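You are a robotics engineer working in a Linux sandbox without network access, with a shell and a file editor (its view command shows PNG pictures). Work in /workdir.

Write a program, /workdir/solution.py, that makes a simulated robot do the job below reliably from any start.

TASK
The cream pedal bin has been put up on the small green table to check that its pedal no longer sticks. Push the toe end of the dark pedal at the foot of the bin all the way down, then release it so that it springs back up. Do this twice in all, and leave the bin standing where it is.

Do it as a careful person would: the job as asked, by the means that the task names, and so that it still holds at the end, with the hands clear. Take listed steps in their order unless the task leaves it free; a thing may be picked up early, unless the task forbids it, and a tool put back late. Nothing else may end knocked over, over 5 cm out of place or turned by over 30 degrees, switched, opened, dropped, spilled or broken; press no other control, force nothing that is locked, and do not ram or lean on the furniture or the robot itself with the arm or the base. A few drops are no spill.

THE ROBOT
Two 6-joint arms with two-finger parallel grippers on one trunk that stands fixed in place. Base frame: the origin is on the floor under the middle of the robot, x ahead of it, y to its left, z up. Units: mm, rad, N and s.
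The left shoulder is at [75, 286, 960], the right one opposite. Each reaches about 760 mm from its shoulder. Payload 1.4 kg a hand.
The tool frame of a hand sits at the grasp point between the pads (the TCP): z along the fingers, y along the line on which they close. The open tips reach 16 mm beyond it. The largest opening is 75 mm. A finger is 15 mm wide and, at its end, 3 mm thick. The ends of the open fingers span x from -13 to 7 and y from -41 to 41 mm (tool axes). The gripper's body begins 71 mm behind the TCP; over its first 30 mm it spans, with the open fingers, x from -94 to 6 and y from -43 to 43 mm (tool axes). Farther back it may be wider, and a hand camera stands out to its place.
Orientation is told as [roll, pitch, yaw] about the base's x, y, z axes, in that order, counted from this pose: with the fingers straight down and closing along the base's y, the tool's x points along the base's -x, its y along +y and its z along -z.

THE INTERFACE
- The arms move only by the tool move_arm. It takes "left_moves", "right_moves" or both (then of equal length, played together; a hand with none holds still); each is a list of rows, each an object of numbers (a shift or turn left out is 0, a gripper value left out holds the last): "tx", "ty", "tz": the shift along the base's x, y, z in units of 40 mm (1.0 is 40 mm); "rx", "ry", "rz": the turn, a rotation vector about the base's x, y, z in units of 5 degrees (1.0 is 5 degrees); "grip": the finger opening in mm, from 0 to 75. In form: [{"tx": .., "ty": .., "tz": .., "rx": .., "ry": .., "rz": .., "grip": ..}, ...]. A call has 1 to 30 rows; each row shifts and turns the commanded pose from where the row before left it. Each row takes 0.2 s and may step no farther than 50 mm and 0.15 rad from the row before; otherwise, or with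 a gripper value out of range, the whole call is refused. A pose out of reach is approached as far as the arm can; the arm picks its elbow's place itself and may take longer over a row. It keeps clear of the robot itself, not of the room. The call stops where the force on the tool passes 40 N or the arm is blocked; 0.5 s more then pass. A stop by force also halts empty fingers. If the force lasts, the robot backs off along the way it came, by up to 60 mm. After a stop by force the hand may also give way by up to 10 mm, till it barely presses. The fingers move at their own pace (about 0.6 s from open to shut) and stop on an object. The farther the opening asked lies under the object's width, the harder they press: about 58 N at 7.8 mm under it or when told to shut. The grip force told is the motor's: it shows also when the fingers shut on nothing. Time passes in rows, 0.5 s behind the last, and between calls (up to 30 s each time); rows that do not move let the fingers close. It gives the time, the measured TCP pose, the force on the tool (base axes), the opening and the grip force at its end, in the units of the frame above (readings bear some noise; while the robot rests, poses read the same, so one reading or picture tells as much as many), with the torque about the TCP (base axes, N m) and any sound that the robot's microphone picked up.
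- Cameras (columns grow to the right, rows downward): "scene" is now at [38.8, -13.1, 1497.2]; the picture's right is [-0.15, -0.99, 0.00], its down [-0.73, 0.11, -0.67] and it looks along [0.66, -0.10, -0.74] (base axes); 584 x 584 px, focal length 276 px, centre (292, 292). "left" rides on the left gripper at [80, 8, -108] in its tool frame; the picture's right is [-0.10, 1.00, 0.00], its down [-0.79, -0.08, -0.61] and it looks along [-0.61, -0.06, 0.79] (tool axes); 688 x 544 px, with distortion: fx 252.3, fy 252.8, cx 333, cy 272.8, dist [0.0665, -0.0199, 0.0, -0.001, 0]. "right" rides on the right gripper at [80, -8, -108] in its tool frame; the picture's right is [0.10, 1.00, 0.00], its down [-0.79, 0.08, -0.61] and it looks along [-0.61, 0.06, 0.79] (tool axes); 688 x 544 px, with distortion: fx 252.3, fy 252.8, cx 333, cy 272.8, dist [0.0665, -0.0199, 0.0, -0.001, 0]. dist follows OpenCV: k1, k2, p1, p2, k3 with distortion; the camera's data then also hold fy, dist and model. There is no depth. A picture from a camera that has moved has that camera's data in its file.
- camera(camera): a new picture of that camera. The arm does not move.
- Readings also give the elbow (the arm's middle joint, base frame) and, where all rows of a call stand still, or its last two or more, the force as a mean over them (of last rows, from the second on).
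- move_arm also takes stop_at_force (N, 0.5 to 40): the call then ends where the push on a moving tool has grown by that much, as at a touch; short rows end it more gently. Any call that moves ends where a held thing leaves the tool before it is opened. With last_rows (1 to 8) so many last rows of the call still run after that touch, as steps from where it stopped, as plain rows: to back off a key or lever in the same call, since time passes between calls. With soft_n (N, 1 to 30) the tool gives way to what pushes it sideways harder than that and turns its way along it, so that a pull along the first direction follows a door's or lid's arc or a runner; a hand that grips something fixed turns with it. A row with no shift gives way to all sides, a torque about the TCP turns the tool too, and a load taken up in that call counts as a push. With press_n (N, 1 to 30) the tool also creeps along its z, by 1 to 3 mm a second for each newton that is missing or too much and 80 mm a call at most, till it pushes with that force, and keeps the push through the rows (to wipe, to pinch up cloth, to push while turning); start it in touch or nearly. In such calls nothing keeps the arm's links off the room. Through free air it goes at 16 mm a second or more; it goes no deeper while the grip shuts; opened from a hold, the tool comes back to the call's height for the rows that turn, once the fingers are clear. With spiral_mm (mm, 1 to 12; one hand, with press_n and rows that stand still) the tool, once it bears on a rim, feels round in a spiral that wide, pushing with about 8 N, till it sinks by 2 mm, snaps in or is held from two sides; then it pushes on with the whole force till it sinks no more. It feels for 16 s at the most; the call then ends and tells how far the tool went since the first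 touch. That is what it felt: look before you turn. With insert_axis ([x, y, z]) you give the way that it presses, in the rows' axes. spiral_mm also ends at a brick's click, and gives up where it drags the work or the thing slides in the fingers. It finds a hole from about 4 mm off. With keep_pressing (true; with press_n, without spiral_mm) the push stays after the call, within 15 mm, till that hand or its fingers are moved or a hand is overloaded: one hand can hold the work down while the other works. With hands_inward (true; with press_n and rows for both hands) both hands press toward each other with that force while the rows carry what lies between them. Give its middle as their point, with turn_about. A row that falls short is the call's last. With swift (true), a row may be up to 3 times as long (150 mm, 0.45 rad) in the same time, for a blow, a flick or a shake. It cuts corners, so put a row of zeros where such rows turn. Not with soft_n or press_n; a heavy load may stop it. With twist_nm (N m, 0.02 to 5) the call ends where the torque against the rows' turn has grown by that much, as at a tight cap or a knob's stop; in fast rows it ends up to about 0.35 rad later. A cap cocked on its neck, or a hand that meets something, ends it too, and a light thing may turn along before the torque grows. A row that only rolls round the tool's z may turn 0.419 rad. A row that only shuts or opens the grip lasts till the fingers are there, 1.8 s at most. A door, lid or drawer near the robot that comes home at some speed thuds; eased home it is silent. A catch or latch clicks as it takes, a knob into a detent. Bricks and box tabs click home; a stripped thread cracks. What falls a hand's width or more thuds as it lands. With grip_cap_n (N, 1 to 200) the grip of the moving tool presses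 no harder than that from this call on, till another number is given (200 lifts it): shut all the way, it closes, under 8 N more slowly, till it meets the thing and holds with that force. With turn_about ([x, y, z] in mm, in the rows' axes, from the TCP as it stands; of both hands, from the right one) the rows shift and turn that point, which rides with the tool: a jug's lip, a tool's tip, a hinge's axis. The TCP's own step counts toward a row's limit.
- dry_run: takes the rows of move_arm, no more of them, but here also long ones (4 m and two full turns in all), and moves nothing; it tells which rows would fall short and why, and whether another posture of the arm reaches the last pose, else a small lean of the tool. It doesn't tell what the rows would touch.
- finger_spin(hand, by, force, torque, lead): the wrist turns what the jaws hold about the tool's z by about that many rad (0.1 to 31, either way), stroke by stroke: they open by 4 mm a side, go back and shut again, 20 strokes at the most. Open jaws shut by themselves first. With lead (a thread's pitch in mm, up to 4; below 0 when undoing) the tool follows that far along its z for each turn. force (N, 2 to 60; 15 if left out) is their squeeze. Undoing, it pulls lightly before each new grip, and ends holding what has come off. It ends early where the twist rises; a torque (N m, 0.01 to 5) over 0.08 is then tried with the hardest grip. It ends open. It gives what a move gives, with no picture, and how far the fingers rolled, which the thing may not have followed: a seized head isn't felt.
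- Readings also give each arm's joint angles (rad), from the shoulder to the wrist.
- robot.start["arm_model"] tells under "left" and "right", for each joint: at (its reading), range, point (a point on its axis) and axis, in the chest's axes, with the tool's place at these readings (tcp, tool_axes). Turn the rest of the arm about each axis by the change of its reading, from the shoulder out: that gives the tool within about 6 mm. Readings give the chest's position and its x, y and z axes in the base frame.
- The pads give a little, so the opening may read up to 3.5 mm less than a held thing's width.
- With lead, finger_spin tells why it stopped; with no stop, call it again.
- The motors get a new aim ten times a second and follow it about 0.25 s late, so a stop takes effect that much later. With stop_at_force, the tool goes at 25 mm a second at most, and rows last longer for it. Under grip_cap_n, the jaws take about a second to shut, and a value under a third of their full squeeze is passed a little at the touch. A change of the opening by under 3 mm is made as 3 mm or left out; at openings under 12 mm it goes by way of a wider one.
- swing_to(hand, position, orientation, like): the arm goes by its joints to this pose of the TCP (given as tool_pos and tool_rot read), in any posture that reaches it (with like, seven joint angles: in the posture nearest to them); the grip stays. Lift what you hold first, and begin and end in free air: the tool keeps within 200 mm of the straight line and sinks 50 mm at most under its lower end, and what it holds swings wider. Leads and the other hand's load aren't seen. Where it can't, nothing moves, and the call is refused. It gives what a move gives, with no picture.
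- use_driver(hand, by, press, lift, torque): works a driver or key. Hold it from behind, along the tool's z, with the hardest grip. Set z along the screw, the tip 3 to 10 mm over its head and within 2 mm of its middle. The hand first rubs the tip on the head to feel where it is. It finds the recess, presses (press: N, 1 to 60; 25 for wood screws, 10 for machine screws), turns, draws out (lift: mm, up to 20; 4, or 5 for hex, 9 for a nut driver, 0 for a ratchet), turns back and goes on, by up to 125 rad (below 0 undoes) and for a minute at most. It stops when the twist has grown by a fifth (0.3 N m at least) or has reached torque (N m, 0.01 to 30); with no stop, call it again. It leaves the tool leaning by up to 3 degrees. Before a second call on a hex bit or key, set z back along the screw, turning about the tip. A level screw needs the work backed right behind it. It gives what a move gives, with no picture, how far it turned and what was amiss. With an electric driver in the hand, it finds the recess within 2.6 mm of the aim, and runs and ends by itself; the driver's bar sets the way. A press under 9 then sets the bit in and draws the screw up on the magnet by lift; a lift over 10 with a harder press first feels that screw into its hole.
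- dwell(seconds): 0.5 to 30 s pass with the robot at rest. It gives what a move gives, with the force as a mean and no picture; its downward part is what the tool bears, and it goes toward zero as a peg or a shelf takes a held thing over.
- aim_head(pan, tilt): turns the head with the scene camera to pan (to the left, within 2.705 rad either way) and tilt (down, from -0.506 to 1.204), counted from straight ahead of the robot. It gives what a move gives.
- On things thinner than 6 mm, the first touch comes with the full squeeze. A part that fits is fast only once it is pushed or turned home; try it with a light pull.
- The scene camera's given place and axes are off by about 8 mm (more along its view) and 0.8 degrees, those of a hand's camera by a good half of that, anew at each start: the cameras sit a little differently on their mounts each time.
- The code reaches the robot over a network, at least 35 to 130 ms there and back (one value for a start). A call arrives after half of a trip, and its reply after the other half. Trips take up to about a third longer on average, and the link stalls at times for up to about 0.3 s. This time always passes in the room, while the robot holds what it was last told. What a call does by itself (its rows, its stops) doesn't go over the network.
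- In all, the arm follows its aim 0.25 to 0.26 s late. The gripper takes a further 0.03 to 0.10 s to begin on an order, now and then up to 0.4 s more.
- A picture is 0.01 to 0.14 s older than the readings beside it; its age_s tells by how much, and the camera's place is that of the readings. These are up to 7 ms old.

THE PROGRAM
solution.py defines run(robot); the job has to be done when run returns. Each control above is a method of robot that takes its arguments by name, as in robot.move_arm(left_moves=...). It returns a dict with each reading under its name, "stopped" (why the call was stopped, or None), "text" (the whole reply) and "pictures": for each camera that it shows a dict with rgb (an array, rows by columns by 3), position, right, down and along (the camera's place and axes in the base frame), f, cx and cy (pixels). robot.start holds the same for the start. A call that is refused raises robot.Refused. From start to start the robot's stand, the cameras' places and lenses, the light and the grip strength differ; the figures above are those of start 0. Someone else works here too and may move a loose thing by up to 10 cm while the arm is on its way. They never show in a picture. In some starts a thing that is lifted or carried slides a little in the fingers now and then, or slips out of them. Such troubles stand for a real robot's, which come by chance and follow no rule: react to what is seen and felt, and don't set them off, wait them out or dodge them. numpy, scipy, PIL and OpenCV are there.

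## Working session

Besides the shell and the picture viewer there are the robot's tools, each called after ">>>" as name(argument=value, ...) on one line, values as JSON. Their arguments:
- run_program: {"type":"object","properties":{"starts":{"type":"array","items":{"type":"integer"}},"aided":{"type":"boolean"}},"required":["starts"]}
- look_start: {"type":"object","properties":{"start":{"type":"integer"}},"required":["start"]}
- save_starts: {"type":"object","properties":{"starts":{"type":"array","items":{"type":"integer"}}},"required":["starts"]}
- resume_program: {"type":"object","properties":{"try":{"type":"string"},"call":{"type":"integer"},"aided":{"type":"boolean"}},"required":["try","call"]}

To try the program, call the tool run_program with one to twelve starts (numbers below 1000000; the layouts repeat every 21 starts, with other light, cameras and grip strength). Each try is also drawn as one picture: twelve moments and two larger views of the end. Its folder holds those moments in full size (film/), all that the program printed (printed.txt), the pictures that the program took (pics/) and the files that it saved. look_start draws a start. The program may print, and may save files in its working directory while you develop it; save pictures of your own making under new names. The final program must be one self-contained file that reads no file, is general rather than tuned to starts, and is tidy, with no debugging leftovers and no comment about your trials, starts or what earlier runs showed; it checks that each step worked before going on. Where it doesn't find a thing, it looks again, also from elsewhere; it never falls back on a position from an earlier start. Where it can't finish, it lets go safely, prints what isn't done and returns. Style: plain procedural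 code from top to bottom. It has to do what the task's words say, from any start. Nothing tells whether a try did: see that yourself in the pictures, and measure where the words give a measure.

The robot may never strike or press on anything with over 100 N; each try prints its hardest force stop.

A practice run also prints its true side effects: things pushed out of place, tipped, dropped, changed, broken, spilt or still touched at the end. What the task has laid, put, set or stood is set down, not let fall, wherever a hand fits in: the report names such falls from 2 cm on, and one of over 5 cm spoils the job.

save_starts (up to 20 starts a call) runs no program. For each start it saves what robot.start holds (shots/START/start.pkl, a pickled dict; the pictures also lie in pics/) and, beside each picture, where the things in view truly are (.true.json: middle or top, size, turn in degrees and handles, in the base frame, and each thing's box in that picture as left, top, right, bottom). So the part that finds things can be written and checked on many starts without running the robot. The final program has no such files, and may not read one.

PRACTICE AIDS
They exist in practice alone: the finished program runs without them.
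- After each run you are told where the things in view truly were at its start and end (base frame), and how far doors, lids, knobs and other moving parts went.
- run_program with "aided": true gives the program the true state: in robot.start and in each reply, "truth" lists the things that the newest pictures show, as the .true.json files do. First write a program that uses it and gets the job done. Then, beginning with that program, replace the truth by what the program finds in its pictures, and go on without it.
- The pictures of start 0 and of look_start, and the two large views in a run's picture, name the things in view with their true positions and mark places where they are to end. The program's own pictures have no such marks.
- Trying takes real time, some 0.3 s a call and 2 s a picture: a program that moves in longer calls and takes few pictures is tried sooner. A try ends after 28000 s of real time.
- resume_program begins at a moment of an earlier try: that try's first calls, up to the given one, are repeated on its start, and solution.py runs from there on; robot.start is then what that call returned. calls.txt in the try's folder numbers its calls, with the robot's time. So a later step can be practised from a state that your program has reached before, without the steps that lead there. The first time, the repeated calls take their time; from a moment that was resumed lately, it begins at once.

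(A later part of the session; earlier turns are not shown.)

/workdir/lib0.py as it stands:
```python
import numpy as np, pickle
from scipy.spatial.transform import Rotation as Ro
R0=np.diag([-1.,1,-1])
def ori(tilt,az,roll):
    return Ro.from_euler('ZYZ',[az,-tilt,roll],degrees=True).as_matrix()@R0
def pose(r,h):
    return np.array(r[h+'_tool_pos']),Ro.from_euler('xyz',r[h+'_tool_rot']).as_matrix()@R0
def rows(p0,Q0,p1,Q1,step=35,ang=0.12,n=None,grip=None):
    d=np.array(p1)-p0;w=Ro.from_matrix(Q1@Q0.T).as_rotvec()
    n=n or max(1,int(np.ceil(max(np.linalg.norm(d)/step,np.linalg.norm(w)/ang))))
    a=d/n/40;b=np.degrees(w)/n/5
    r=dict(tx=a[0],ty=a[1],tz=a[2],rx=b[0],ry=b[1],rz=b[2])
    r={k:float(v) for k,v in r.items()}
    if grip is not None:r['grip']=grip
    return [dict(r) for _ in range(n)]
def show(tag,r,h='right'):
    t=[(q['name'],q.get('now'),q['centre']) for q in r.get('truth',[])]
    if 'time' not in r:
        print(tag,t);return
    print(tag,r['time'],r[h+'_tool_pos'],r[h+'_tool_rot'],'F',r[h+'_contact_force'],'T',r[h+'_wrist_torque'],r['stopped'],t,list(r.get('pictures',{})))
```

View /workdir/runs/005_start0/film.png

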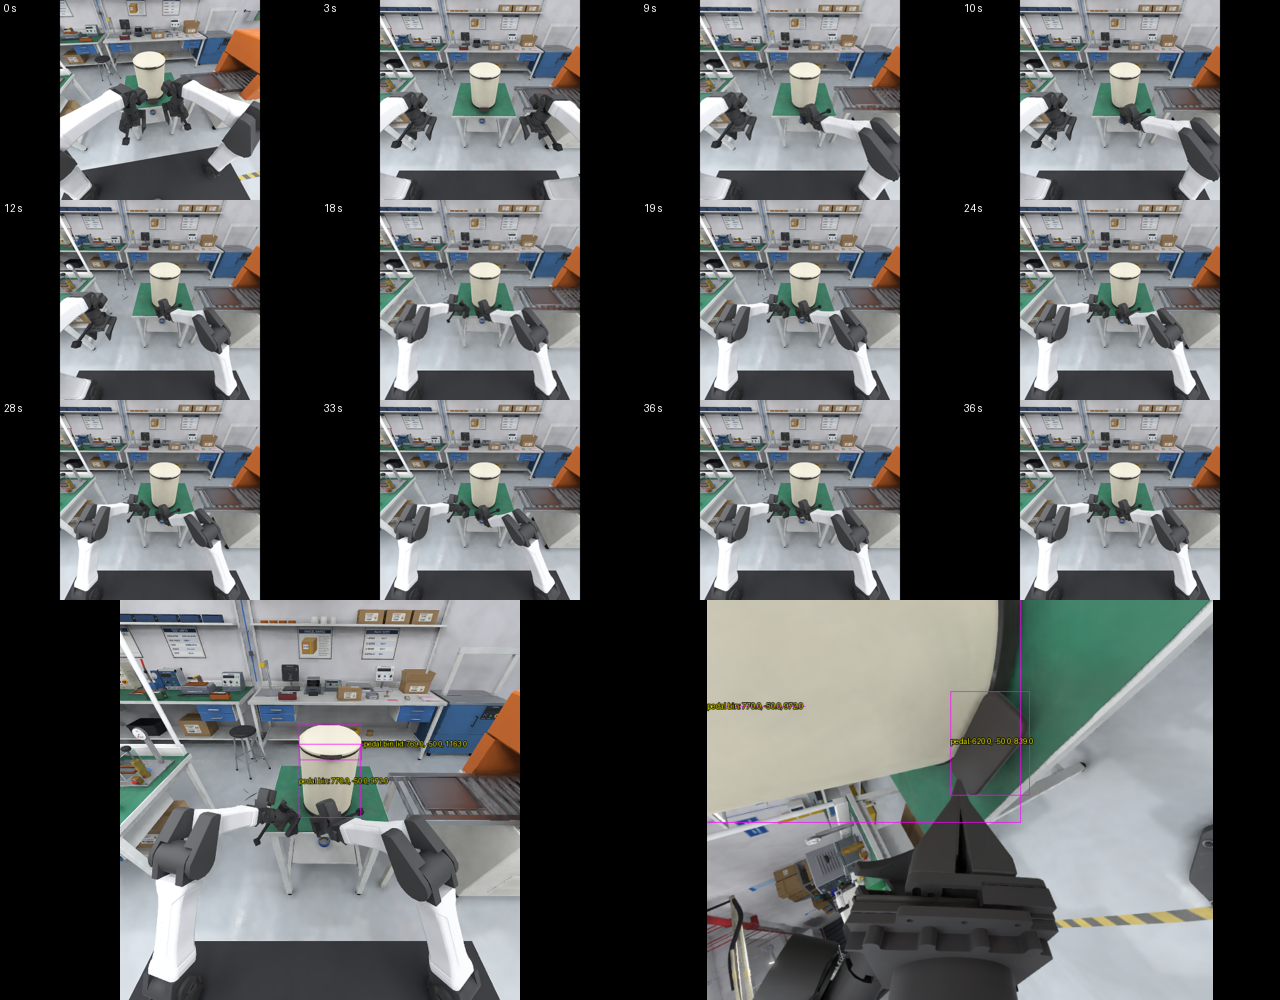

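```bash
cd /workdir; cat > mont.py <<'E'
import sys,cv2,numpy as np
out=sys.argv[1];nc=int(sys.argv[2]);ims=[]
for f in sys.argv[3:]:
    im=cv2.imread(f);c=np.zeros((584,688,3),np.uint8);c[:im.shape[0],:im.shape[1]]=im[:584,:688]
    cv2.putText(c,f[-32:],(5,20),0,.6,(0,0,255),2);ims.append(c)
while len(ims)%nc: ims.append(ims[0]*0)
cv2.imwrite(out,np.vstack([np.hstack(ims[i:i+nc]) for i in range(0,len(ims),nc)]))
E
P=runs/005_start0/pics; python mont.py m.png 3 $P/003_scene.png $P/008_right.png $P/011_right.png $P/029_left.png $P/045_left.png $P/046_right.png; cat $P/046_right.json; ls $P | grep true
```

```text
{"position": [554.2, -151.1, 909.5], "right": [-0.4844, -0.2729, -0.8312], "down": [-0.7898, 0.5452, 0.2813], "along": [0.3763, 0.7927, -0.4796], "f": 252.3, "cx": 333.0, "cy": 272.8, "fy": 252.8, "dist": [0.0665, -0.0199, 0.0, -0.001, 0], "model": "radial", "age_s": 0.021}
```

View /workdir/m.png

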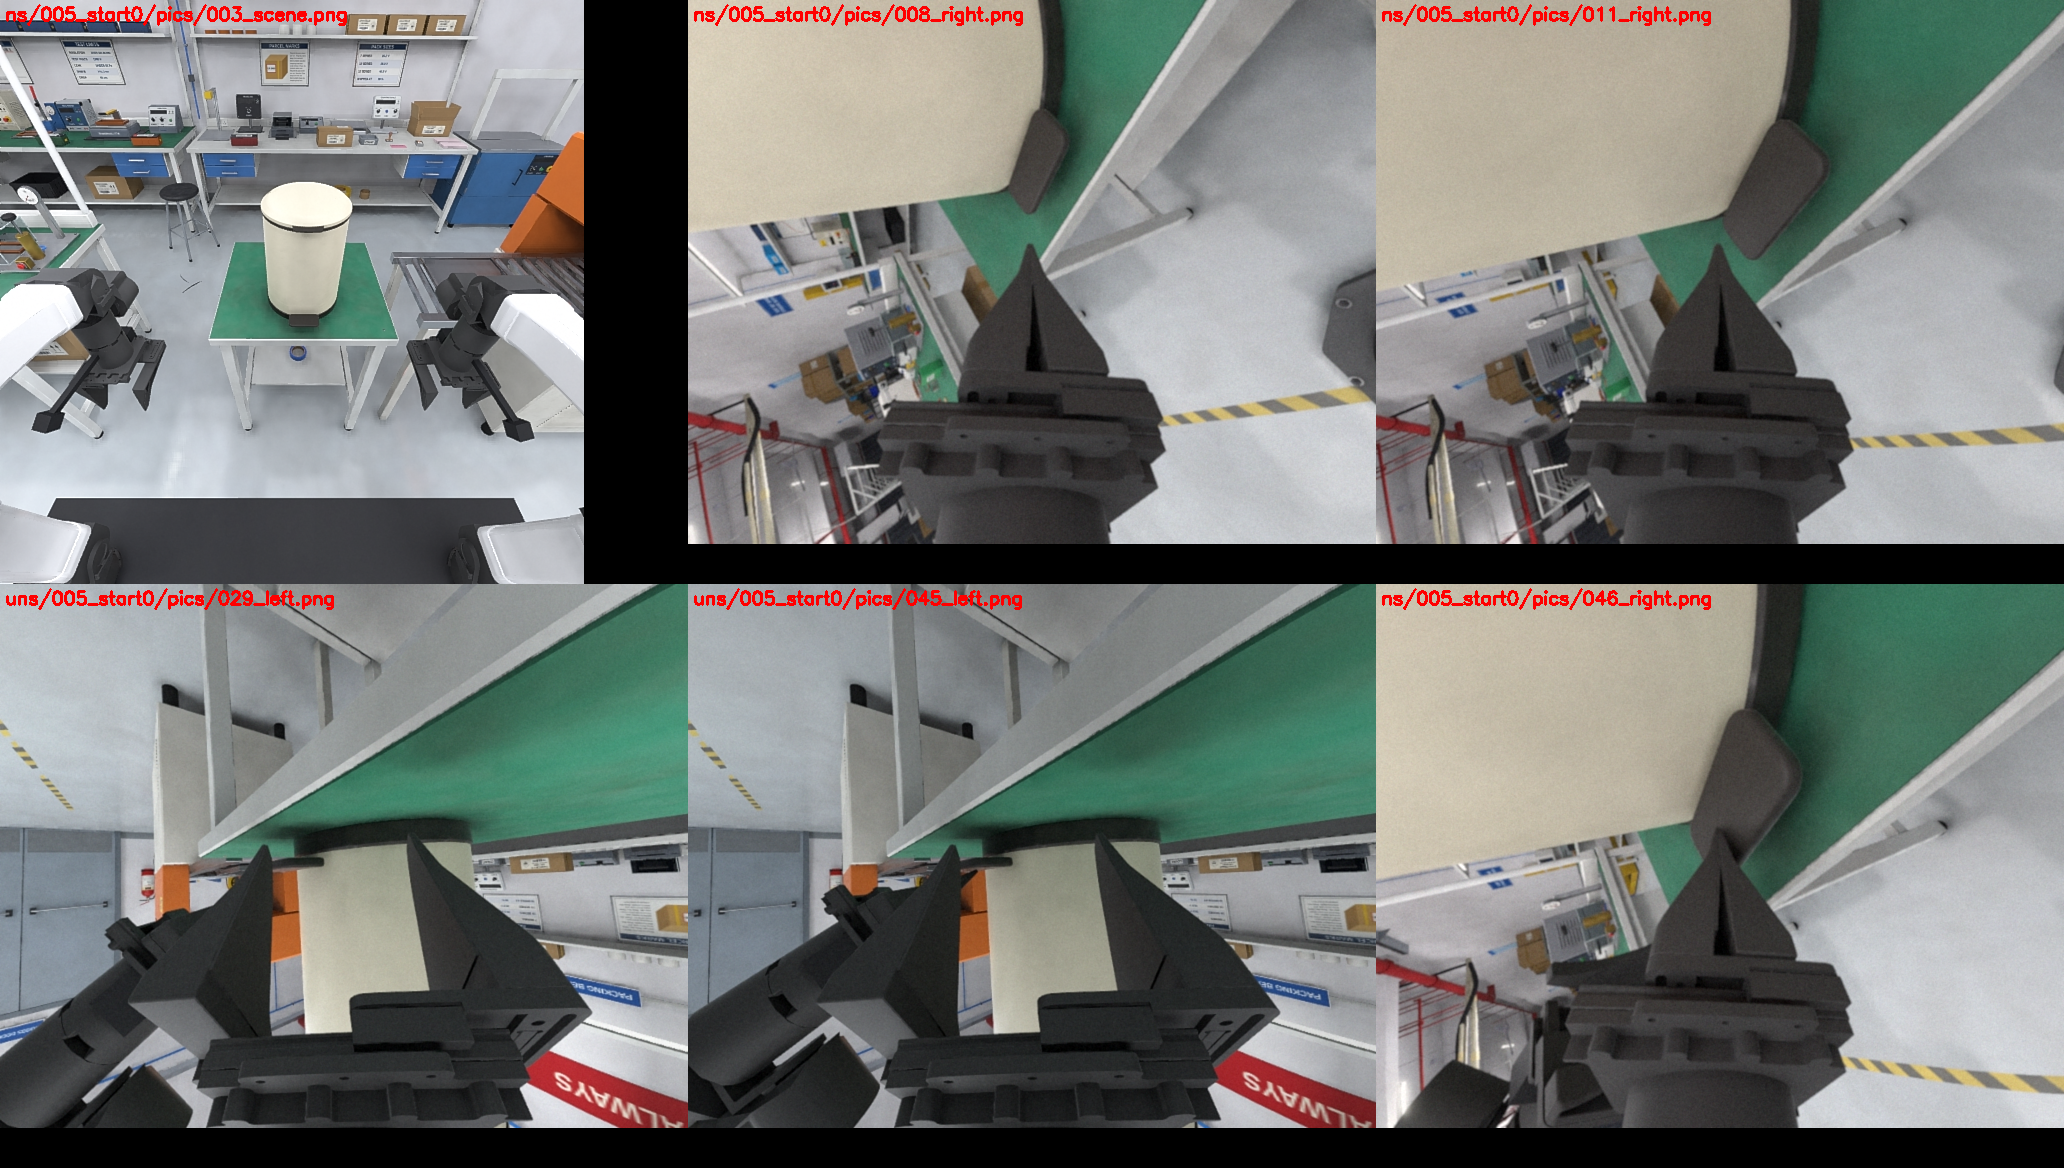

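```bash
cd /workdir; cat >> lib0.py <<'E'
IDX=[0,1,3,4,5,6]
K=np.array([80.,80,80,10,10,10])
def fk(m,q):
    R=np.eye(3);t=np.zeros(3);pts=[];axs=[]
    for i,qq in zip(IDX,q):
        p=np.array(m['point'][i]);ax=np.array(m['axis'][i]);pts.append(R@p+t);axs.append(R@ax)
        r=Ro.from_rotvec(ax*(qq-m['at'][i])).as_matrix()
        t=R@(p-r@p)+t;R=R@r
    P=R@np.array(m['tcp'])+t
    J=np.array([np.r_[np.cross(a,P-p),a] for a,p in zip(axs,pts)]).T
    return P+[0,0,960],R@np.array(m['tool_axes']).T,J
def ik(m,q,p,Q):
    q=np.array(q,float)
    for _ in range(12):
        P,R,J=fk(m,q)
        q+=np.clip(np.linalg.solve(J,np.r_[p-P,Ro.from_matrix(Q@R.T).as_rotvec()]),-.3,.3)
    return q
def loaded(m,q,p,Q,F):
    q=ik(m,q,p,Q);P,R,J=fk(m,q)
    w=np.r_[F,np.cross(16*Q[:,2],F)]
    P2,R2,_=fk(m,q+J.T@w/1000/K)
    return P2,R2
E
cat lib0.py - > solution.py <<'E'
def run(robot):
    r=robot.start;m=r['arm_model']['right'];log=[]
    ped=np.array([q for q in r['truth'] if q['name']=='pedal'][0]['handles'][0])
    pl,Ql=pose(r,'left');pr,Qr=pose(r,'right')
    r=robot.move_arm(left_moves=rows(pl,Ql,[280,300,1000],Ql,n=8),right_moves=rows(pr,Qr,[280,-300,1000],Qr,n=8))
    cmd=[np.array([280,-300,1000.]),Qr]
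    def go(tag,p,Q,still=0,**k):
        r=robot.move_arm(right_moves=rows(cmd[0],cmd[1],p,Q,**k)+[{}]*still)
        cmd[:]=[np.array(p),Q];show(tag,r)
        log.append(dict(tag=tag,cp=cmd[0],cQ=Q,r={k:v for k,v in r.items() if k!='pictures'}))
        pickle.dump((m,log),open('log.pkl','wb'))
        return r
    r=robot.aim_head(pan=0.0,tilt=0.6)
    c=robot.camera(camera='scene')
    Q=ori(42,20,90)
    r=go('far',ped+[-110,-40,90],Q,grip=0)
    goal=ped-16*Q[:,2]+[-3,0,0]
    r=go('near',goal+[0,0,25],Q,step=20)
    robot.camera(camera='right')
    r=go('touch',goal+[0,0,-15],Q,step=8)
    robot.camera(camera='right')
    for i,F in enumerate(range(2,33,2)):
        p,_=pose(r,'right');q=np.array(r['right_joint angles'])[IDX]
        cp,cQ=loaded(m,q,np.r_[goal[:2],p[2]],Q,np.array([0,0,-F]))
        r=go('F%d'%F,cp,cQ,step=8,still=2)
        if i%3==2: robot.camera(camera='right');robot.camera(camera='scene')
        if r['stopped']: print(r['text']);break
    for F in (24,18,12,9,6,3,0):
        p,_=pose(r,'right');q=np.array(r['right_joint angles'])[IDX]
        cp,cQ=loaded(m,q,np.r_[goal[:2],p[2]+3],Q,np.array([0,0,-F]))
        r=go('U%d'%F,cp,cQ,step=8,still=2)
    r=go('up',goal+[0,0,40],Q,step=10)
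    robot.camera(camera='right');robot.camera(camera='scene')
E
sed -i "s/t=\[(q\['name'\],q.get('now'),q\['centre'\]) for q in r.get('truth',\[\])\]/t=[q.get('now',q['centre']) for q in r.get('truth',[])]/" lib0.py solution.py
```

```text
(no output)
```

>>> run_program(starts=[0], aided=true)

```text
start 0: the program ran to its end; ended at 40 s after 25 calls; force stops 0; side effects: none; picture: runs/006_start0/film.png
truly, at the start (base frame, mm): pedal middle [620.0, -50.0, 839.0], turned to -0.0 degrees (shut 0.0, open 6.0)
truly, at the end (base frame, mm): pedal middle [620.0, -50.0, 839.0], turned to -0.0 degrees (shut 0.0, open 6.0); pedal bin middle [770.0, -50.0, 972.0], turned -90.0 degrees; pedal bin lid middle [769.0, -50.0, 1163.0], turned to -0.0 degrees (shut 0.0, open 94.0)
truly, parts that move: pedal turns from 0 (shut) to 6 (open) degrees: -0 at the start, -0 to -0 on the way, -0 at the end; pedal bin lid turns from 0 (shut) to 94 (open) degrees: -0 at the start, -0 to -0 on the way, -0 at the end
 [0.0, [770.0, -50.0, 972.0], -0.0] []
F10 19.3 [607.9, -48.9, 853.1] [-0.756, 0.0, 1.921] F [0.5, 0.7, 0.8] T [0.0, -0.11, -0.01] stopped in row 5 (right hand): the arm was blocked (hand on something outside); the commanded pose is now the measured one [-0.0, [770.0, -50.0, 972.0], -0.0] []
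time: 19.3
left_tool_pos: [280.3, 300.4, 999.3]
left_tool_rot: [-0.001, 0.007, 0.0]
left_contact_force: [-1.0, -0.9, 0.8]
left_mean force: [2.1, -0.49, 1.08]
left_wrist_torque: [0.01, 0.0, -0.03]
left_grip_width: 75.0
left_grasp_force: 0.0
left_joint angles: [-0.002, -0.023, 0.0, 1.773, 1.398, 1.569, -0.002]
left_elbow: [73.9, 300.1, 1224.1]
right_tool_pos: [607.9, -48.9, 853.1]
right_tool_rot: [-0.756, 0.0, 1.921]
right_contact_force: [0.5, 0.7, 0.8]
right_mean force: [0.29, 0.6, 10.1]
right_wrist_torque: [0.0, -0.11, -0.01]
right_grip_width: 0.0
right_grasp_force: 44.7
right_joint angles: [0.536, 0.841, 0.0, 1.41, 0.143, 1.698, -1.436]
right_elbow: [246.1, -189.1, 1135.9]
right joints allow a turn about the tool's z of: [3.491, -0.524]
chest position: [-0.1, -0.0, 960.1]
chest axes: [[1.0, 0.0, 0.0], [0.0, 1.0, 0.0], [0.0, 0.0, 1.0]]
head pan, tilt: [-0.002, 0.6]
stops so far: 1
stopped in row 5 (right hand): the arm was blocked (hand on something outside); the commanded pose is now the measured one
U24 23.5 [514.4, -91.4, 781.3] [-0.34, -0.003, 1.901] F [-1.0, -0.4, 1.2] T [-0.01, -0.01, 0.05] None [-0.0, [770.0, -50.0, 972.0]] []
U18 25.8 [545.9, -75.5, 743.8] [-0.511, -0.018, 1.915] F [0.0, 0.9, 1.6] T [0.03, 0.08, 0.01] None [-0.0, [770.0, -50.0, 972.0]] []
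U12 28.0 [580.7, -60.7, 738.0] [-0.668, -0.01, 1.923] F [-4.3, -2.5, 2.3] T [0.0, 0.01, -0.01] None [-0.0, [770.0, -50.0, 972.0]] []
U9 29.8 [583.2, -59.1, 733.4] [-0.665, 0.005, 1.923] F [-10.3, -5.2, 3.1] T [0.09, -0.28, 0.09] None [-0.0, [770.0, -50.0, 972.0]] []
U6 31.6 [585.2, -56.0, 731.1] [-0.668, 0.01, 1.915] F [-15.3, -4.6, 4.4] T [0.18, -0.46, 0.0] None [-0.0, [770.0, -50.0, 972.0]] []
U3 33.4 [587.0, -54.2, 729.2] [-0.667, 0.028, 1.913] F [-21.8, -7.7, 5.3] T [0.26, -0.72, 0.04] None [-0.0, [770.0, -50.0, 972.0]] []
U0 35.1 [588.4, -52.9, 727.8] [-0.662, 0.042, 1.902] F [-28.8, -9.2, 6.0] T [0.32, -0.97, 0.05] None [-0.0, [770.0, -50.0, 972.0]] []
up 39.6 [564.4, -43.1, 809.1] [-0.449, -0.047, 1.969] F [-2.9, -0.5, -0.3] T [0.0, 0.1, 0.0] stopped in row 17 (right hand): the arm was blocked (hand on something outside); the commanded pose is now the measured one [-0.0, [770.0, -50.0, 972.0], -0.0] []
```

```bash
cd /workdir; head -9 runs/006_start0/printed.txt | cut -c1-250; python - <<'E'
import pickle,numpy as np
from lib0 import *
np.set_printoptions(precision=3,suppress=True,linewidth=200)
m,log=pickle.load(open('runs/006_start0/log.pkl','rb'))
for e in log:
    r=e['r'];q=np.array(r['right_joint angles'])[IDX];p,Q=pose(r,'right')
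    P,R,J=fk(m,q);qc=ik(m,q,e['cp'],e['cQ'])
    w=np.r_[r['right_contact_force'],r['right_wrist_torque']];J[:3]/=1000
    print(e['tag'],'fkerr',P-p,'cmd-meas',e['cp']-p,'dq',qc-q,'tau',-J.T@w,r.get('right_mean force'))
E
```

```text
far 7.5 [508.2, -89.8, 939.6] [-0.744, -0.007, 1.907] F [-1.5, -1.3, 2.1] T [-0.04, 0.05, -0.1] None [-0.0, [770.0, -50.0, 972.0], -0.0] []
near 9.2 [603.3, -51.9, 884.5] [-0.742, -0.004, 1.913] F [-8.8, -3.3, -0.1] T [0.07, -0.1, -0.07] None [-0.0, [770.0, -50.0, 972.0], -0.0] []
touch 10.9 [606.0, -50.1, 850.9] [-0.747, -0.005, 1.913] F [0.7, 1.3, 1.7] T [-0.05, 0.07, -0.05] None [-0.0, [770.0, -50.0, 972.0], -0.0] []
F2 12.3 [605.5, -50.3, 850.5] [-0.74, -0.003, 1.92] F [-1.8, 0.3, 0.8] T [0.05, -0.08, -0.02] None [0.0, [770.0, -50.0, 972.0], -0.0] []
F4 13.9 [604.9, -50.2, 849.5] [-0.736, -0.005, 1.922] F [-1.9, -1.2, 3.6] T [-0.01, -0.08, -0.05] None [0.0, [770.0, -50.0, 972.0], -0.0] []
F6 15.5 [604.7, -50.0, 848.9] [-0.735, -0.005, 1.924] F [1.5, 1.1, 5.9] T [0.05, -0.01, -0.03] None [0.0, [770.0, -50.0, 972.0], -0.0] []
F8 17.2 [604.2, -50.1, 848.1] [-0.733, -0.005, 1.924] F [1.4, 1.7, 8.5] T [0.08, -0.08, 0.03] None [0.0, [770.0, -50.0, 972.0], -0.0] []
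F10 19.3 [607.9, -48.9, 853.1] [-0.756, 0.0, 1.921] F [0.5, 0.7, 0.8] T [0.0, -0.11, -0.01] stopped in row 5 (right hand): the arm was blocked (hand on something outside); the commanded pose is now the measured one [-0.0, [770.0, -50.0, 972.0], -0.0]
time: 19.3
far fkerr [-0.197 -0.08   0.081] cmd-meas [-1.2 -0.2 -5.6] dq [-0.001  0.007  0.009 -0.006 -0.005 -0.012] tau [ 0.367  0.883  0.211 -0.102 -0.312 -0.057] None
near fkerr [ 0.023 -0.498 -0.313] cmd-meas [ 0.64  -1.762 -3.61 ] dq [-0.004  0.007 -0.003  0.004 -0.007 -0.01 ] tau [-0.316 -0.637 -2.358 -1.538 -0.171 -0.381] None
touch fkerr [0.059 0.717 0.581] cmd-meas [ -2.06   -3.562 -10.01 ] dq [-0.006  0.009  0.018 -0.012 -0.007 -0.01 ] tau [-0.484  1.033  0.922  0.397  0.056  0.065] None
F2 fkerr [-0.135 -0.009  0.04 ] cmd-meas [-11.238  -7.193 -16.843] dq [-0.004  0.006  0.019  0.038 -0.012  0.003] tau [-0.593  0.403  0.    -0.033  0.078 -0.056] [-3.2, -1.43, 0.91]
F4 fkerr [ 0.036  0.751 -0.092] cmd-meas [-20.941 -11.483 -32.859] dq [-0.004  0.019  0.032  0.066 -0.016  0.008] tau [ 0.228  1.891  0.786  0.206 -0.343  0.023] [-2.83, -1.25, 3.68]
F6 fkerr [-0.597  0.056 -0.856] cmd-meas [-31.664 -16.229 -49.201] dq [-0.004  0.036  0.038  0.096 -0.026  0.014] tau [-0.193  3.637  2.799  1.254 -0.163  0.181] [1.25, 1.06, 6.25]
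F8 fkerr [-0.143  0.315 -0.103] cmd-meas [-42.639 -20.993 -64.247] dq [-0.004  0.051  0.049  0.127 -0.035  0.02 ] tau [-0.605  5.234  3.922  1.761 -0.153  0.303] [1.74, 1.47, 7.88]
F10 fkerr [ 0.179 -0.389  0.177] cmd-meas [-58.359 -27.368 -84.554] dq [-0.004  0.069  0.061  0.175 -0.054  0.031] tau [-0.248  0.642  0.623  0.356  0.004  0.065] [0.29, 0.6, 10.1]
U24 fkerr [-0.478 -0.107 -0.472] cmd-meas [-58.343 -26.38  -84.757] dq [-0.007  0.18  -0.014  0.121 -0.062  0.008] tau [-0.077  0.385 -0.038 -0.155 -0.049  0.024] [-2.15, -1.31, 1.43]
U18 fkerr [0.022 0.037 0.144] cmd-meas [-56.471 -28.47  -85.394] dq [-0.006  0.169 -0.039  0.156 -0.045  0.012] tau [-0.447  0.866  0.6    0.216  0.123  0.026] [-0.49, -0.25, 2.49]
U12 fkerr [-0.162  0.597  0.024] cmd-meas [-51.863 -25.844 -80.494] dq [-0.006  0.129 -0.029  0.171 -0.042  0.02 ] tau [ 0.28   0.152 -1.051 -0.631 -0.289 -0.116] [-5.03, -3.09, 2.48]
U9 fkerr [ 0.13  -0.175 -0.438] cmd-meas [-34.228 -18.452 -61.638] dq [-0.009  0.096 -0.015  0.099 -0.042  0.016] tau [ 0.152 -0.613 -2.841 -1.469 -0.461 -0.236] [-12.23, -5.93, 4.0]
U6 fkerr [0.331 0.202 0.57 ] cmd-meas [-16.884 -13.006 -42.328] dq [-0.016  0.07  -0.008  0.039 -0.042  0.   ] tau [-1.319 -0.597 -3.596 -1.822 -0.272 -0.443] [-16.18, -6.02, 4.89]
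U3 fkerr [ 0.171 -0.583  0.095] cmd-meas [ -0.284  -6.798 -19.633] dq [-0.021  0.038  0.001 -0.027 -0.045 -0.005] tau [-1.327 -1.509 -5.554 -2.785 -0.552 -0.643] [-22.64, -8.23, 5.55]
U0 fkerr [ 0.124 -0.103  0.443] cmd-meas [15.54  -0.762  4.4  ] dq [-0.028  0.005  0.018 -0.105 -0.051 -0.02 ] tau [-2.301 -2.441 -7.385 -3.735 -0.592 -0.875] [-30.13, -10.49, 7.18]
up fkerr [-0.192 -0.499 -0.602] cmd-meas [ 39.54  -10.562  86.79 ] dq [-0.023 -0.163  0.096 -0.209  0.096 -0.026] tau [-0.491 -0.661 -1.03  -0.71   0.186 -0.141] None
```

View /workdir/runs/006_start0/film.png

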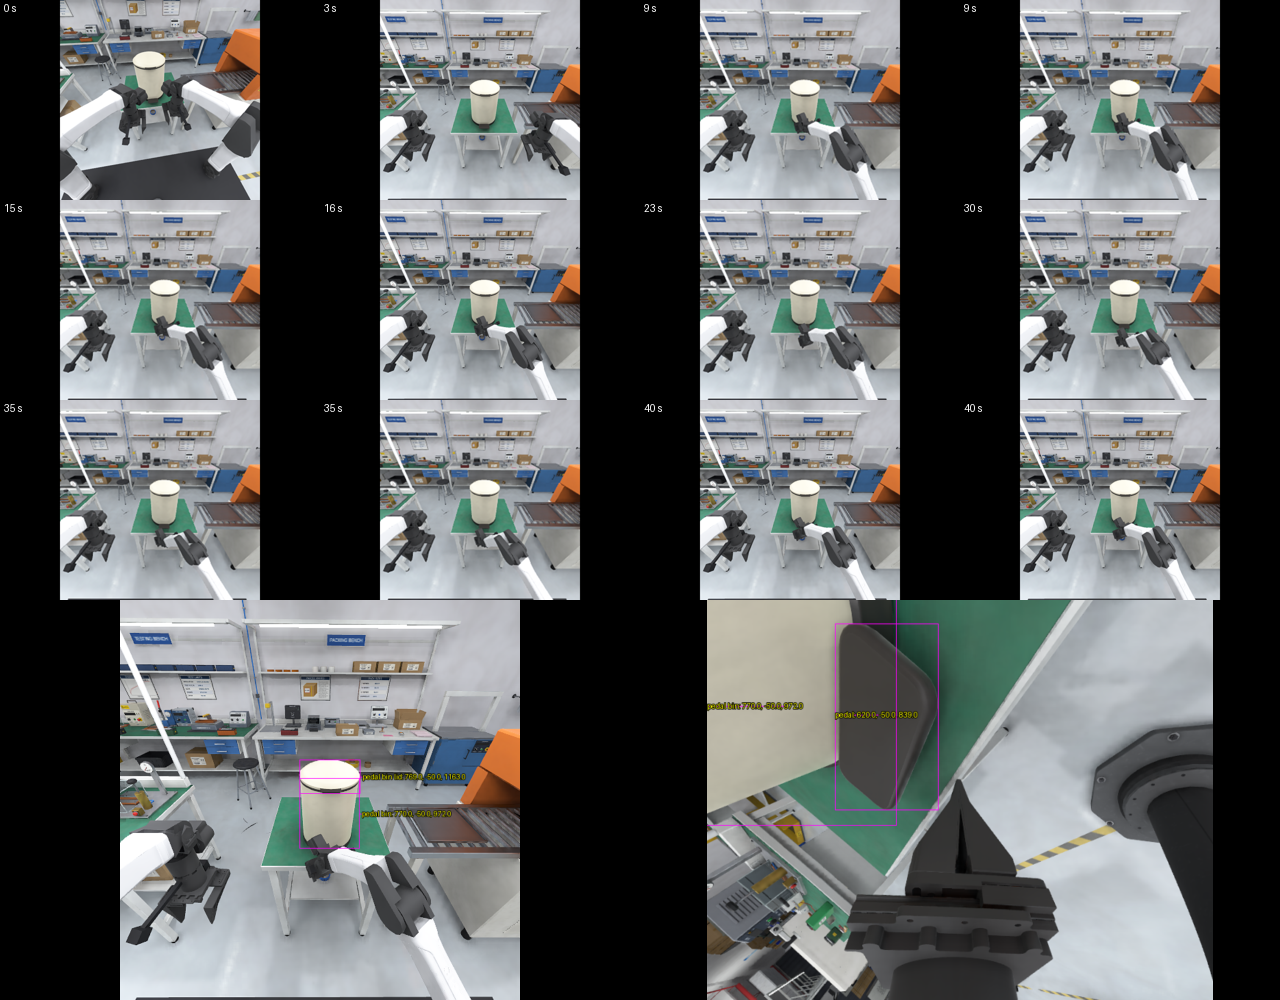

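```bash
cd /workdir; cat > head1.py <<'E'
def run(robot):
    r=robot.start;m=r['arm_model']['right'];log=[]
    ped=np.array([q for q in r['truth'] if q['name']=='pedal'][0]['handles'][0])
    pl,Ql=pose(r,'left');pr,Qr=pose(r,'right')
    r=robot.move_arm(left_moves=rows(pl,Ql,[280,300,1000],Ql,n=8),right_moves=rows(pr,Qr,[280,-300,1000],Qr,n=8))
    cmd=[np.array([280,-300,1000.]),Qr]
    def go(tag,p,Q,still=0,opt={},**k):
        r=robot.move_arm(right_moves=rows(cmd[0],cmd[1],p,Q,**k)+[{}]*still,**opt)
        cmd[:]=[np.array(p),Q];show(tag,r)
        log.append(dict(tag=tag,cp=cmd[0],cQ=Q,r={k:v for k,v in r.items() if k!='pictures'}))
        if r['stopped']: cmd[:]=pose(r,'right')
        if opt or r['stopped']: print('   ',r.get('right_mean force'),r['text'].split('head pan')[1].replace('\n',' | '))
        pickle.dump((m,log),open('log.pkl','wb'))
        return r
    r=robot.aim_head(pan=0.0,tilt=0.6)
    c=robot.camera(camera='scene')
E
cat lib0.py head1.py - > solution.py <<'E'
    Q=ori(42,20,90)
    r=go('far',ped+[-110,-40,90],Q,grip=0)
    goal=ped-16*Q[:,2]+[-3,0,0]
    r=go('near',goal+[0,0,25],Q,step=20)
    r=go('touch',goal+[0,0,-15],Q,step=8)
    p,_=pose(r,'right');q=np.array(r['right_joint angles'])[IDX]
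    cp,cQ=loaded(m,q,p,Q,np.array([0,0,-5]))
    ax=(cp+16*cQ[:,2]-p-16*Q[:,2]);ax/=np.linalg.norm(ax);print(ax)
    for F in (6,10,14,18,22):
        r=go('P%d'%F,cmd[0],cmd[1],n=10,opt=dict(press_n=F,insert_axis=[float(a) for a in ax]))
        robot.camera(camera='right')
        r=robot.dwell(seconds=0.5);show('dw',r)
        if r['stopped']:break
    robot.camera(camera='scene')
E
```

```text
(no output)
```

>>> run_program(starts=[0], aided=true)

```text
start 0: the program ran to its end; ended at 30 s after 22 calls; force stops 0; side effects: none; picture: runs/007_start0/film.png
truly, at the start (base frame, mm): pedal middle [620.0, -50.0, 839.0], turned to -0.0 degrees (shut 0.0, open 6.0)
truly, at the end (base frame, mm): pedal middle [620.0, -50.0, 839.0], turned to -0.0 degrees (shut 0.0, open 6.0); pedal bin middle [770.0, -50.0, 972.0], turned -90.0 degrees; pedal bin lid middle [769.0, -50.0, 1163.0], turned to -0.0 degrees (shut 0.0, open 94.0)
truly, parts that move: pedal turns from 0 (shut) to 6 (open) degrees: -0 at the start, -0 to -0 on the way, -0 at the end; pedal bin lid turns from 0 (shut) to 94 (open) degrees: -0 at the start, -0 to -0 on the way, -0 at the end
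far 7.5 [508.2, -89.8, 939.6] [-0.744, -0.007, 1.907] F [-1.5, -1.3, 2.1] T [-0.04, 0.05, -0.1] None [-0.0, [770.0, -50.0, 972.0], -0.0] []
near 9.2 [603.3, -51.9, 884.5] [-0.742, -0.004, 1.913] F [-8.8, -3.3, -0.1] T [0.07, -0.1, -0.07] None [-0.0, [770.0, -50.0, 972.0], -0.0] []
touch 10.8 [606.0, -49.8, 850.9] [-0.747, -0.005, 1.913] F [0.8, 0.5, 2.7] T [-0.01, 0.06, -0.03] None [-0.0, [770.0, -50.0, 972.0], -0.0] []
[-0.51455218 -0.2071019  -0.83207263]
P6 13.4 [610.1, -47.4, 848.1] [-0.854, -0.014, 1.917] F [5.0, 4.2, 2.9] T [0.07, 0.01, -0.02] None [0.0, [770.0, -50.0, 972.0], -0.0] []
    [4.54, 3.39, 2.71] , tilt: [-0.002, 0.6]
dw 14.5 [610.3, -47.8, 847.9] [-0.854, -0.014, 1.915] F [4.1, 2.6, 2.0] T [0.05, 0.01, -0.03] None [0.0, [770.0, -50.0, 972.0], -0.0] []
P10 17.1 [607.7, -46.9, 844.7] [-0.962, -0.028, 1.921] F [5.3, 3.4, 4.1] T [0.1, -0.12, -0.01] None [0.0, [770.0, -50.0, 972.0], -0.0] []
    [5.44, 3.23, 4.36] , tilt: [-0.002, 0.6]
dw 18.3 [607.6, -46.9, 844.7] [-0.962, -0.026, 1.921] F [5.9, 3.2, 4.3] T [0.1, -0.07, 0.01] None [0.0, [770.0, -50.0, 972.0], -0.0] []
P14 21.3 [605.6, -47.8, 850.0] [-1.098, -0.033, 1.925] F [0.9, -0.4, 0.0] T [0.02, -0.1, -0.04] stopped in row 10 (right hand): the arm was blocked (hand on something outside); the commanded pose is now the measured one [-0.0, [770.0, -50.0, 972.0], -0.0] []
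    [3.73, 1.27, 8.33] , tilt: [-0.002, 0.6] | stops so far: 1 | stopped in row 10 (right hand): the arm was blocked (hand on something outside); the commanded pose is now the measured one
dw 22.5 [603.9, -49.1, 845.8] [-1.078, -0.03, 1.925] F [0.7, 0.0, -0.4] T [0.0, -0.09, -0.03] None [-0.0, [770.0, -50.0, 972.0], -0.0] []
P18 25.1 [592.3, -52.9, 840.6] [-1.209, -0.053, 1.929] F [2.1, 0.5, 5.1] T [0.02, 0.0, -0.03] None [0.0, [770.0, -50.0, 972.0], -0.0] []
    [2.12, 0.06, 4.9] , tilt: [-0.002, 0.6] | stops so far: 1
dw 26.2 [592.3, -52.8, 840.5] [-1.213, -0.052, 1.929] F [2.6, 0.5, 5.6] T [0.05, 0.01, 0.02] None [0.0, [770.0, -50.0, 972.0], -0.0] []
P22 28.8 [566.8, -62.8, 795.8] [-1.237, -0.051, 1.929] F [3.9, -1.0, 5.8] T [-0.01, 0.0, 0.01] None [-0.0, [770.0, -50.0, 972.0], -0.0] []
    [2.8, 0.23, 6.92] , tilt: [-0.002, 0.6] | stops so far: 1
dw 30.0 [566.8, -62.8, 795.9] [-1.237, -0.051, 1.93] F [4.1, 0.8, 4.9] T [-0.02, 0.05, 0.06] None [-0.0, [770.0, -50.0, 972.0], -0.0] []
```

```bash
cd /workdir; cat lib0.py head1.py - > solution.py <<'E'
    Q=ori(42,20,90)
    r=go('far',ped+[-110,-40,90],Q,grip=0)
    goal=ped-16*Q[:,2]+[0,0,0]
    for name,seq,n,still in (('A',[14],7,0),('B',range(2,25,2),1,0),('C',[8,12,16,20],2,0)):
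        r=go('near',goal+[0,0,25],Q,step=20)
        r=go('touch',goal+[0,0,-15],Q,step=8)
        for F in seq:
            p,_=pose(r,'right');q=np.array(r['right_joint angles'])[IDX]
            cp,cQ=loaded(m,q,np.r_[goal[:2],p[2]],Q,np.array([0,0,-F]))
            r=go(name+'%d'%F,cp,cQ,n=max(n,int(np.linalg.norm(cp-cmd[0])/45)+1),still=still)
            if r['stopped']: break
        robot.camera(camera='right')
        r=robot.dwell(seconds=1);show('dw',r)
        robot.camera(camera='scene')
        r=go('unload',goal+[0,0,-10],Q,step=15)
    r=go('near',goal+[0,0,25],Q,step=20)
E
```

```text
(no output)
```

>>> run_program(starts=[0], aided=true)

```text
start 0: the program ran to its end; ended at 35 s after 32 calls; force stops 0; side effects: none; picture: runs/008_start0/film.png
truly, at the start (base frame, mm): pedal middle [620.0, -50.0, 839.0], turned to -0.0 degrees (shut 0.0, open 6.0)
truly, at the end (base frame, mm): pedal middle [620.0, -50.0, 839.0], turned to -0.0 degrees (shut 0.0, open 6.0); pedal bin middle [770.0, -50.0, 972.0], turned -90.0 degrees; pedal bin lid middle [769.0, -50.0, 1163.0], turned to -0.0 degrees (shut 0.0, open 94.0)
truly, parts that move: pedal turns from 0 (shut) to 6 (open) degrees: -0 at the start, -0 to -0 on the way, -0 at the end; pedal bin lid turns from 0 (shut) to 94 (open) degrees: -0 at the start, -0 to 0.2 on the way, -0 at the end
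5, 849.4] [-0.712, -0.009, 1.934] F [-2.4, -1.8, 5.4] T [0.04, -0.04, 0.01] None [0.0, [770.0, -50.0, 972.0], -0.0] []
B6 20.8 [602.2, -52.8, 849.1] [-0.705, -0.009, 1.934] F [1.6, 1.1, 8.6] T [0.11, -0.02, 0.03] None [0.0, [770.0, -50.0, 972.0], -0.0] []
B8 21.6 [601.3, -52.1, 848.1] [-0.7, -0.009, 1.936] F [-2.0, 0.2, 10.2] T [0.11, -0.05, 0.09] None [0.0, [770.0, -50.0, 972.0], -0.0] []
B10 22.4 [601.1, -53.4, 846.7] [-0.695, -0.009, 1.93] F [-6.3, -2.3, 14.0] T [0.1, -0.23, 0.07] None [0.0, [770.0, -50.0, 972.0], 0.2] []
B12 23.6 [606.3, -51.9, 852.2] [-0.728, 0.0, 1.927] F [0.6, 0.1, 0.8] T [0.0, -0.1, -0.06] stopped in row 1 (right hand): the arm was blocked (hand on something outside); the commanded pose is now the measured one [-0.0, [770.0, -50.0, 972.0], -0.0] []
    None , tilt: [0.0, 0.6] | stops so far: 2 | stopped in row 1 (right hand): the arm was blocked (hand on something outside); the commanded pose is now the measured one
dw 25.3 [604.7, -52.0, 851.3] [-0.721, -0.002, 1.929] F [-0.2, -0.3, -0.8] T [0.02, -0.09, -0.02] None [0.0, [770.0, -50.0, 972.0], -0.0] []
unload 26.1 [605.1, -52.2, 850.8] [-0.723, -0.003, 1.929] F [0.4, 0.9, 2.4] T [-0.08, 0.0, 0.01] None [0.0, [770.0, -50.0, 972.0], -0.0] []
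near 27.1 [597.4, -56.8, 858.8] [-0.67, 0.0, 1.931] F [2.1, 1.6, -3.9] T [0.02, -0.09, 0.02] None [-0.0, [770.0, -50.0, 972.0], -0.0] []
touch 28.7 [604.7, -52.3, 850.3] [-0.726, -0.009, 1.93] F [-2.2, -1.4, 4.1] T [-0.03, 0.07, 0.01] None [0.0, [770.0, -50.0, 972.0], -0.0] []
C8 29.8 [603.3, -52.3, 847.6] [-0.717, -0.014, 1.932] F [-3.1, -1.8, 7.8] T [0.08, -0.14, -0.05] None [0.0, [770.0, -50.0, 972.0], -0.0] []
C12 31.2 [608.3, -50.3, 853.8] [-0.745, -0.005, 1.929] F [1.4, 0.4, 1.1] T [0.02, -0.11, -0.01] stopped in row 2 (right hand): the arm was blocked (hand on something outside); the commanded pose is now the measured one [-0.0, [770.0, -50.0, 972.0], -0.0] []
    None , tilt: [0.0, 0.6] | stops so far: 3 | stopped in row 2 (right hand): the arm was blocked (hand on something outside); the commanded pose is now the measured one
dw 32.9 [605.5, -51.2, 851.3] [-0.728, -0.007, 1.932] F [-1.1, -0.9, 0.2] T [0.01, -0.06, 0.01] None [0.0, [770.0, -50.0, 972.0], -0.0] []
unload 33.8 [605.8, -51.6, 850.8] [-0.732, -0.007, 1.929] F [2.7, 2.1, 2.3] T [0.0, 0.08, 0.05] None [0.0, [770.0, -50.0, 972.0], -0.0] []
near 34.7 [596.4, -57.3, 857.8] [-0.674, 0.002, 1.929] F [-0.9, 0.7, -2.8] T [0.0, -0.08, 0.0] None [-0.0, [770.0, -50.0, 972.0], -0.0] []
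```

```bash
cd /workdir; cut -c1-200 runs/008_start0/printed.txt | head -18; cat > an.py <<'E'
import pickle,numpy as np,sys
from lib0 import *
np.set_printoptions(precision=3,suppress=True,linewidth=220)
m,log=pickle.load(open(sys.argv[1]+'/log.pkl','rb'))
for e in log:
    r=e['r'];q=np.array(r['right_joint angles'])[IDX];p,Q=pose(r,'right')
    P,R,J=fk(m,q);qc=ik(m,q,e['cp'],e['cQ'])
    w=np.r_[r['right_contact_force'],r['right_wrist_torque']];J[:3]/=1000
    print(e['tag'],r['time'],'cmd-meas',(e['cp']-p).round(0),round(np.linalg.norm(e['cp']-p)),'dq',qc-q,'tau',(J.T@w).round(2),bool(r['stopped']))
E
python an.py runs/008_start0
```

```text
far 7.6 [508.3, -89.9, 938.8] [-0.74, 0.0, 1.913] F [2.6, 1.1, 2.1] T [-0.05, 0.06, -0.11] None [-0.0, [770.0, -50.0, 972.0], -0.0] []
near 9.4 [606.2, -51.3, 885.0] [-0.744, 0.0, 1.916] F [-8.7, -3.2, -0.3] T [0.08, -0.11, -0.07] None [-0.0, [770.0, -50.0, 972.0], -0.0] []
touch 10.9 [609.3, -49.5, 851.3] [-0.75, -0.002, 1.917] F [0.1, 0.2, 3.1] T [-0.02, 0.07, -0.04] None [-0.0, [770.0, -50.0, 972.0], -0.0] []
A14 13.4 [613.6, -47.9, 855.6] [-0.777, -0.002, 1.918] F [0.7, 0.9, 1.1] T [0.01, -0.08, -0.02] stopped in row 7 (right hand): the arm was blocked (hand on something outside); the commanded pose is no
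    None , tilt: [0.0, 0.6] | stops so far: 1 | stopped in row 7 (right hand): the arm was blocked (hand on something outside); the commanded pose is now the measured one
dw 15.1 [608.9, -49.6, 850.9] [-0.747, -0.002, 1.921] F [0.4, 0.2, 1.0] T [0.01, -0.07, -0.02] None [0.0, [770.0, -50.0, 972.0], -0.0] []
unload 15.9 [609.1, -50.3, 850.4] [-0.743, -0.005, 1.925] F [2.3, 3.1, 2.5] T [0.05, -0.07, -0.05] None [0.0, [770.0, -50.0, 972.0], -0.0] []
near 16.9 [594.4, -58.5, 855.3] [-0.656, 0.004, 1.93] F [-1.5, 0.5, -4.0] T [0.02, -0.12, -0.03] None [-0.0, [770.0, -50.0, 972.0], -0.0] []
touch 18.5 [603.2, -53.0, 850.5] [-0.717, -0.007, 1.93] F [-0.9, -0.2, 4.3] T [-0.01, 0.07, 0.0] None [0.0, [770.0, -50.0, 972.0], -0.0] []
B2 19.2 [602.8, -52.9, 850.4] [-0.714, -0.009, 1.932] F [-3.7, -1.8, 1.5] T [0.03, -0.09, -0.02] None [0.0, [770.0, -50.0, 972.0], -0.0] []
B4 20.0 [602.2, -52.5, 849.4] [-0.712, -0.009, 1.934] F [-2.4, -1.8, 5.4] T [0.04, -0.04, 0.01] None [0.0, [770.0, -50.0, 972.0], -0.0] []
B6 20.8 [602.2, -52.8, 849.1] [-0.705, -0.009, 1.934] F [1.6, 1.1, 8.6] T [0.11, -0.02, 0.03] None [0.0, [770.0, -50.0, 972.0], -0.0] []
B8 21.6 [601.3, -52.1, 848.1] [-0.7, -0.009, 1.936] F [-2.0, 0.2, 10.2] T [0.11, -0.05, 0.09] None [0.0, [770.0, -50.0, 972.0], -0.0] []
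B10 22.4 [601.1, -53.4, 846.7] [-0.695, -0.009, 1.93] F [-6.3, -2.3, 14.0] T [0.1, -0.23, 0.07] None [0.0, [770.0, -50.0, 972.0], 0.2] []
B12 23.6 [606.3, -51.9, 852.2] [-0.728, 0.0, 1.927] F [0.6, 0.1, 0.8] T [0.0, -0.1, -0.06] stopped in row 1 (right hand): the arm was blocked (hand on something outside); the commanded pose is now the
    None , tilt: [0.0, 0.6] | stops so far: 2 | stopped in row 1 (right hand): the arm was blocked (hand on something outside); the commanded pose is now the measured one
dw 25.3 [604.7, -52.0, 851.3] [-0.721, -0.002, 1.929] F [-0.2, -0.3, -0.8] T [0.02, -0.09, -0.02] None [0.0, [770.0, -50.0, 972.0], -0.0] []
unload 26.1 [605.1, -52.2, 850.8] [-0.723, -0.003, 1.929] F [0.4, 0.9, 2.4] T [-0.08, 0.0, 0.01] None [0.0, [770.0, -50.0, 972.0], -0.0] []
far 7.6 cmd-meas [-1. -0. -5.] 5 dq [-0.001  0.005  0.01  -0.007 -0.007 -0.005] tau [-0.16 -0.97 -1.48 -0.73  0.14 -0.09] False
near 9.4 cmd-meas [ 1. -2. -4.] 5 dq [-0.005  0.008 -0.005  0.007 -0.007 -0.006] tau [0.34 0.73 2.37 1.53 0.15 0.39] False
touch 10.9 cmd-meas [ -2.  -4. -10.] 11 dq [-0.005  0.01   0.015 -0.008 -0.007 -0.006] tau [ 0.04 -1.75 -1.17 -0.44  0.13 -0.07] False
A14 13.4 cmd-meas [ -86.  -39. -111.] 146 dq [-0.005  0.094  0.072  0.273 -0.078  0.041] tau [ 0.3  -0.83 -0.79 -0.43 -0.03 -0.06] True
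unload 15.9 cmd-meas [-2. -3. -5.] 6 dq [-0.002  0.001  0.009  0.001  0.007 -0.001] tau [ 1.08 -1.93 -2.05 -1.1  -0.25 -0.13] False
near 16.9 cmd-meas [13.  5. 26.] 29 dq [-0.    -0.022 -0.022 -0.033  0.014  0.001] tau [ 0.6   2.25  1.67  0.63 -0.29  0.16] False
touch 18.5 cmd-meas [  4.  -1. -10.] 10 dq [-0.     0.026  0.006 -0.046  0.014  0.001] tau [ 0.11 -2.3  -1.31 -0.41  0.17 -0.08] False
B2 19.2 cmd-meas [ -6.  -5. -17.] 19 dq [-0.     0.023  0.007  0.009  0.007  0.007] tau [-0.08 -0.5   0.52  0.43  0.21  0.11] False
B4 20.0 cmd-meas [-15.  -9. -33.] 38 dq [-0.     0.036  0.017  0.041 -0.003  0.013] tau [-0.37 -2.82 -1.23 -0.31  0.4  -0.05] False
B6 20.8 cmd-meas [-26. -13. -50.] 58 dq [-0.     0.051  0.035  0.059 -0.011  0.019] tau [ 0.23 -5.21 -3.87 -1.69  0.21 -0.27] False
B8 21.6 cmd-meas [-37. -19. -64.] 77 dq [-0.002  0.064  0.048  0.083 -0.02   0.025] tau [ 0.69 -5.75 -3.46 -1.29  0.23 -0.24] False
B10 22.4 cmd-meas [-49. -23. -79.] 95 dq [-0.     0.079  0.059  0.11  -0.03   0.028] tau [ 0.38 -7.5  -3.59 -1.05  0.69 -0.22] False
B12 23.6 cmd-meas [-67. -30. -99.] 123 dq [-0.002  0.096  0.07   0.169 -0.054  0.039] tau [-0.15 -0.61 -0.55 -0.31  0.13 -0.02] True
unload 26.1 cmd-meas [ 2. -1. -5.] 5 dq [-0.002  0.01   0.011 -0.03   0.009  0.001] tau [ 0.4  -1.43 -1.1  -0.46  0.03 -0.15] False
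near 27.1 cmd-meas [10.  3. 22.] 24 dq [-0.    -0.022 -0.014 -0.026  0.015  0.003] tau [ 0.37  1.86  0.63 -0.04 -0.33 -0.  ] False
touch 28.7 cmd-meas [ 2. -1. -9.] 10 dq [-0.     0.022  0.008 -0.034  0.015  0.001] tau [-0.21 -2.   -0.74 -0.07  0.29 -0.05] False
C8 29.8 cmd-meas [-39. -19. -63.] 76 dq [-0.     0.062  0.034  0.118 -0.018  0.023] tau [-0.26 -4.24 -2.07 -0.67  0.53 -0.06] False
C12 31.2 cmd-meas [ -68.  -31. -100.] 125 dq [-0.002  0.096  0.063  0.195 -0.05   0.039] tau [-0.14 -0.89 -0.92 -0.52  0.09 -0.09] True
unload 33.8 cmd-meas [ 1. -2. -5.] 5 dq [-0.     0.011  0.002 -0.015  0.012 -0.001] tau [ 0.53 -1.63 -1.77 -0.89 -0.17 -0.19] False
near 34.7 cmd-meas [11.  4. 23.] 26 dq [-0.    -0.018 -0.026 -0.016  0.012 -0.001] tau [ 0.59  1.56  1.1   0.4  -0.26  0.08] False
```

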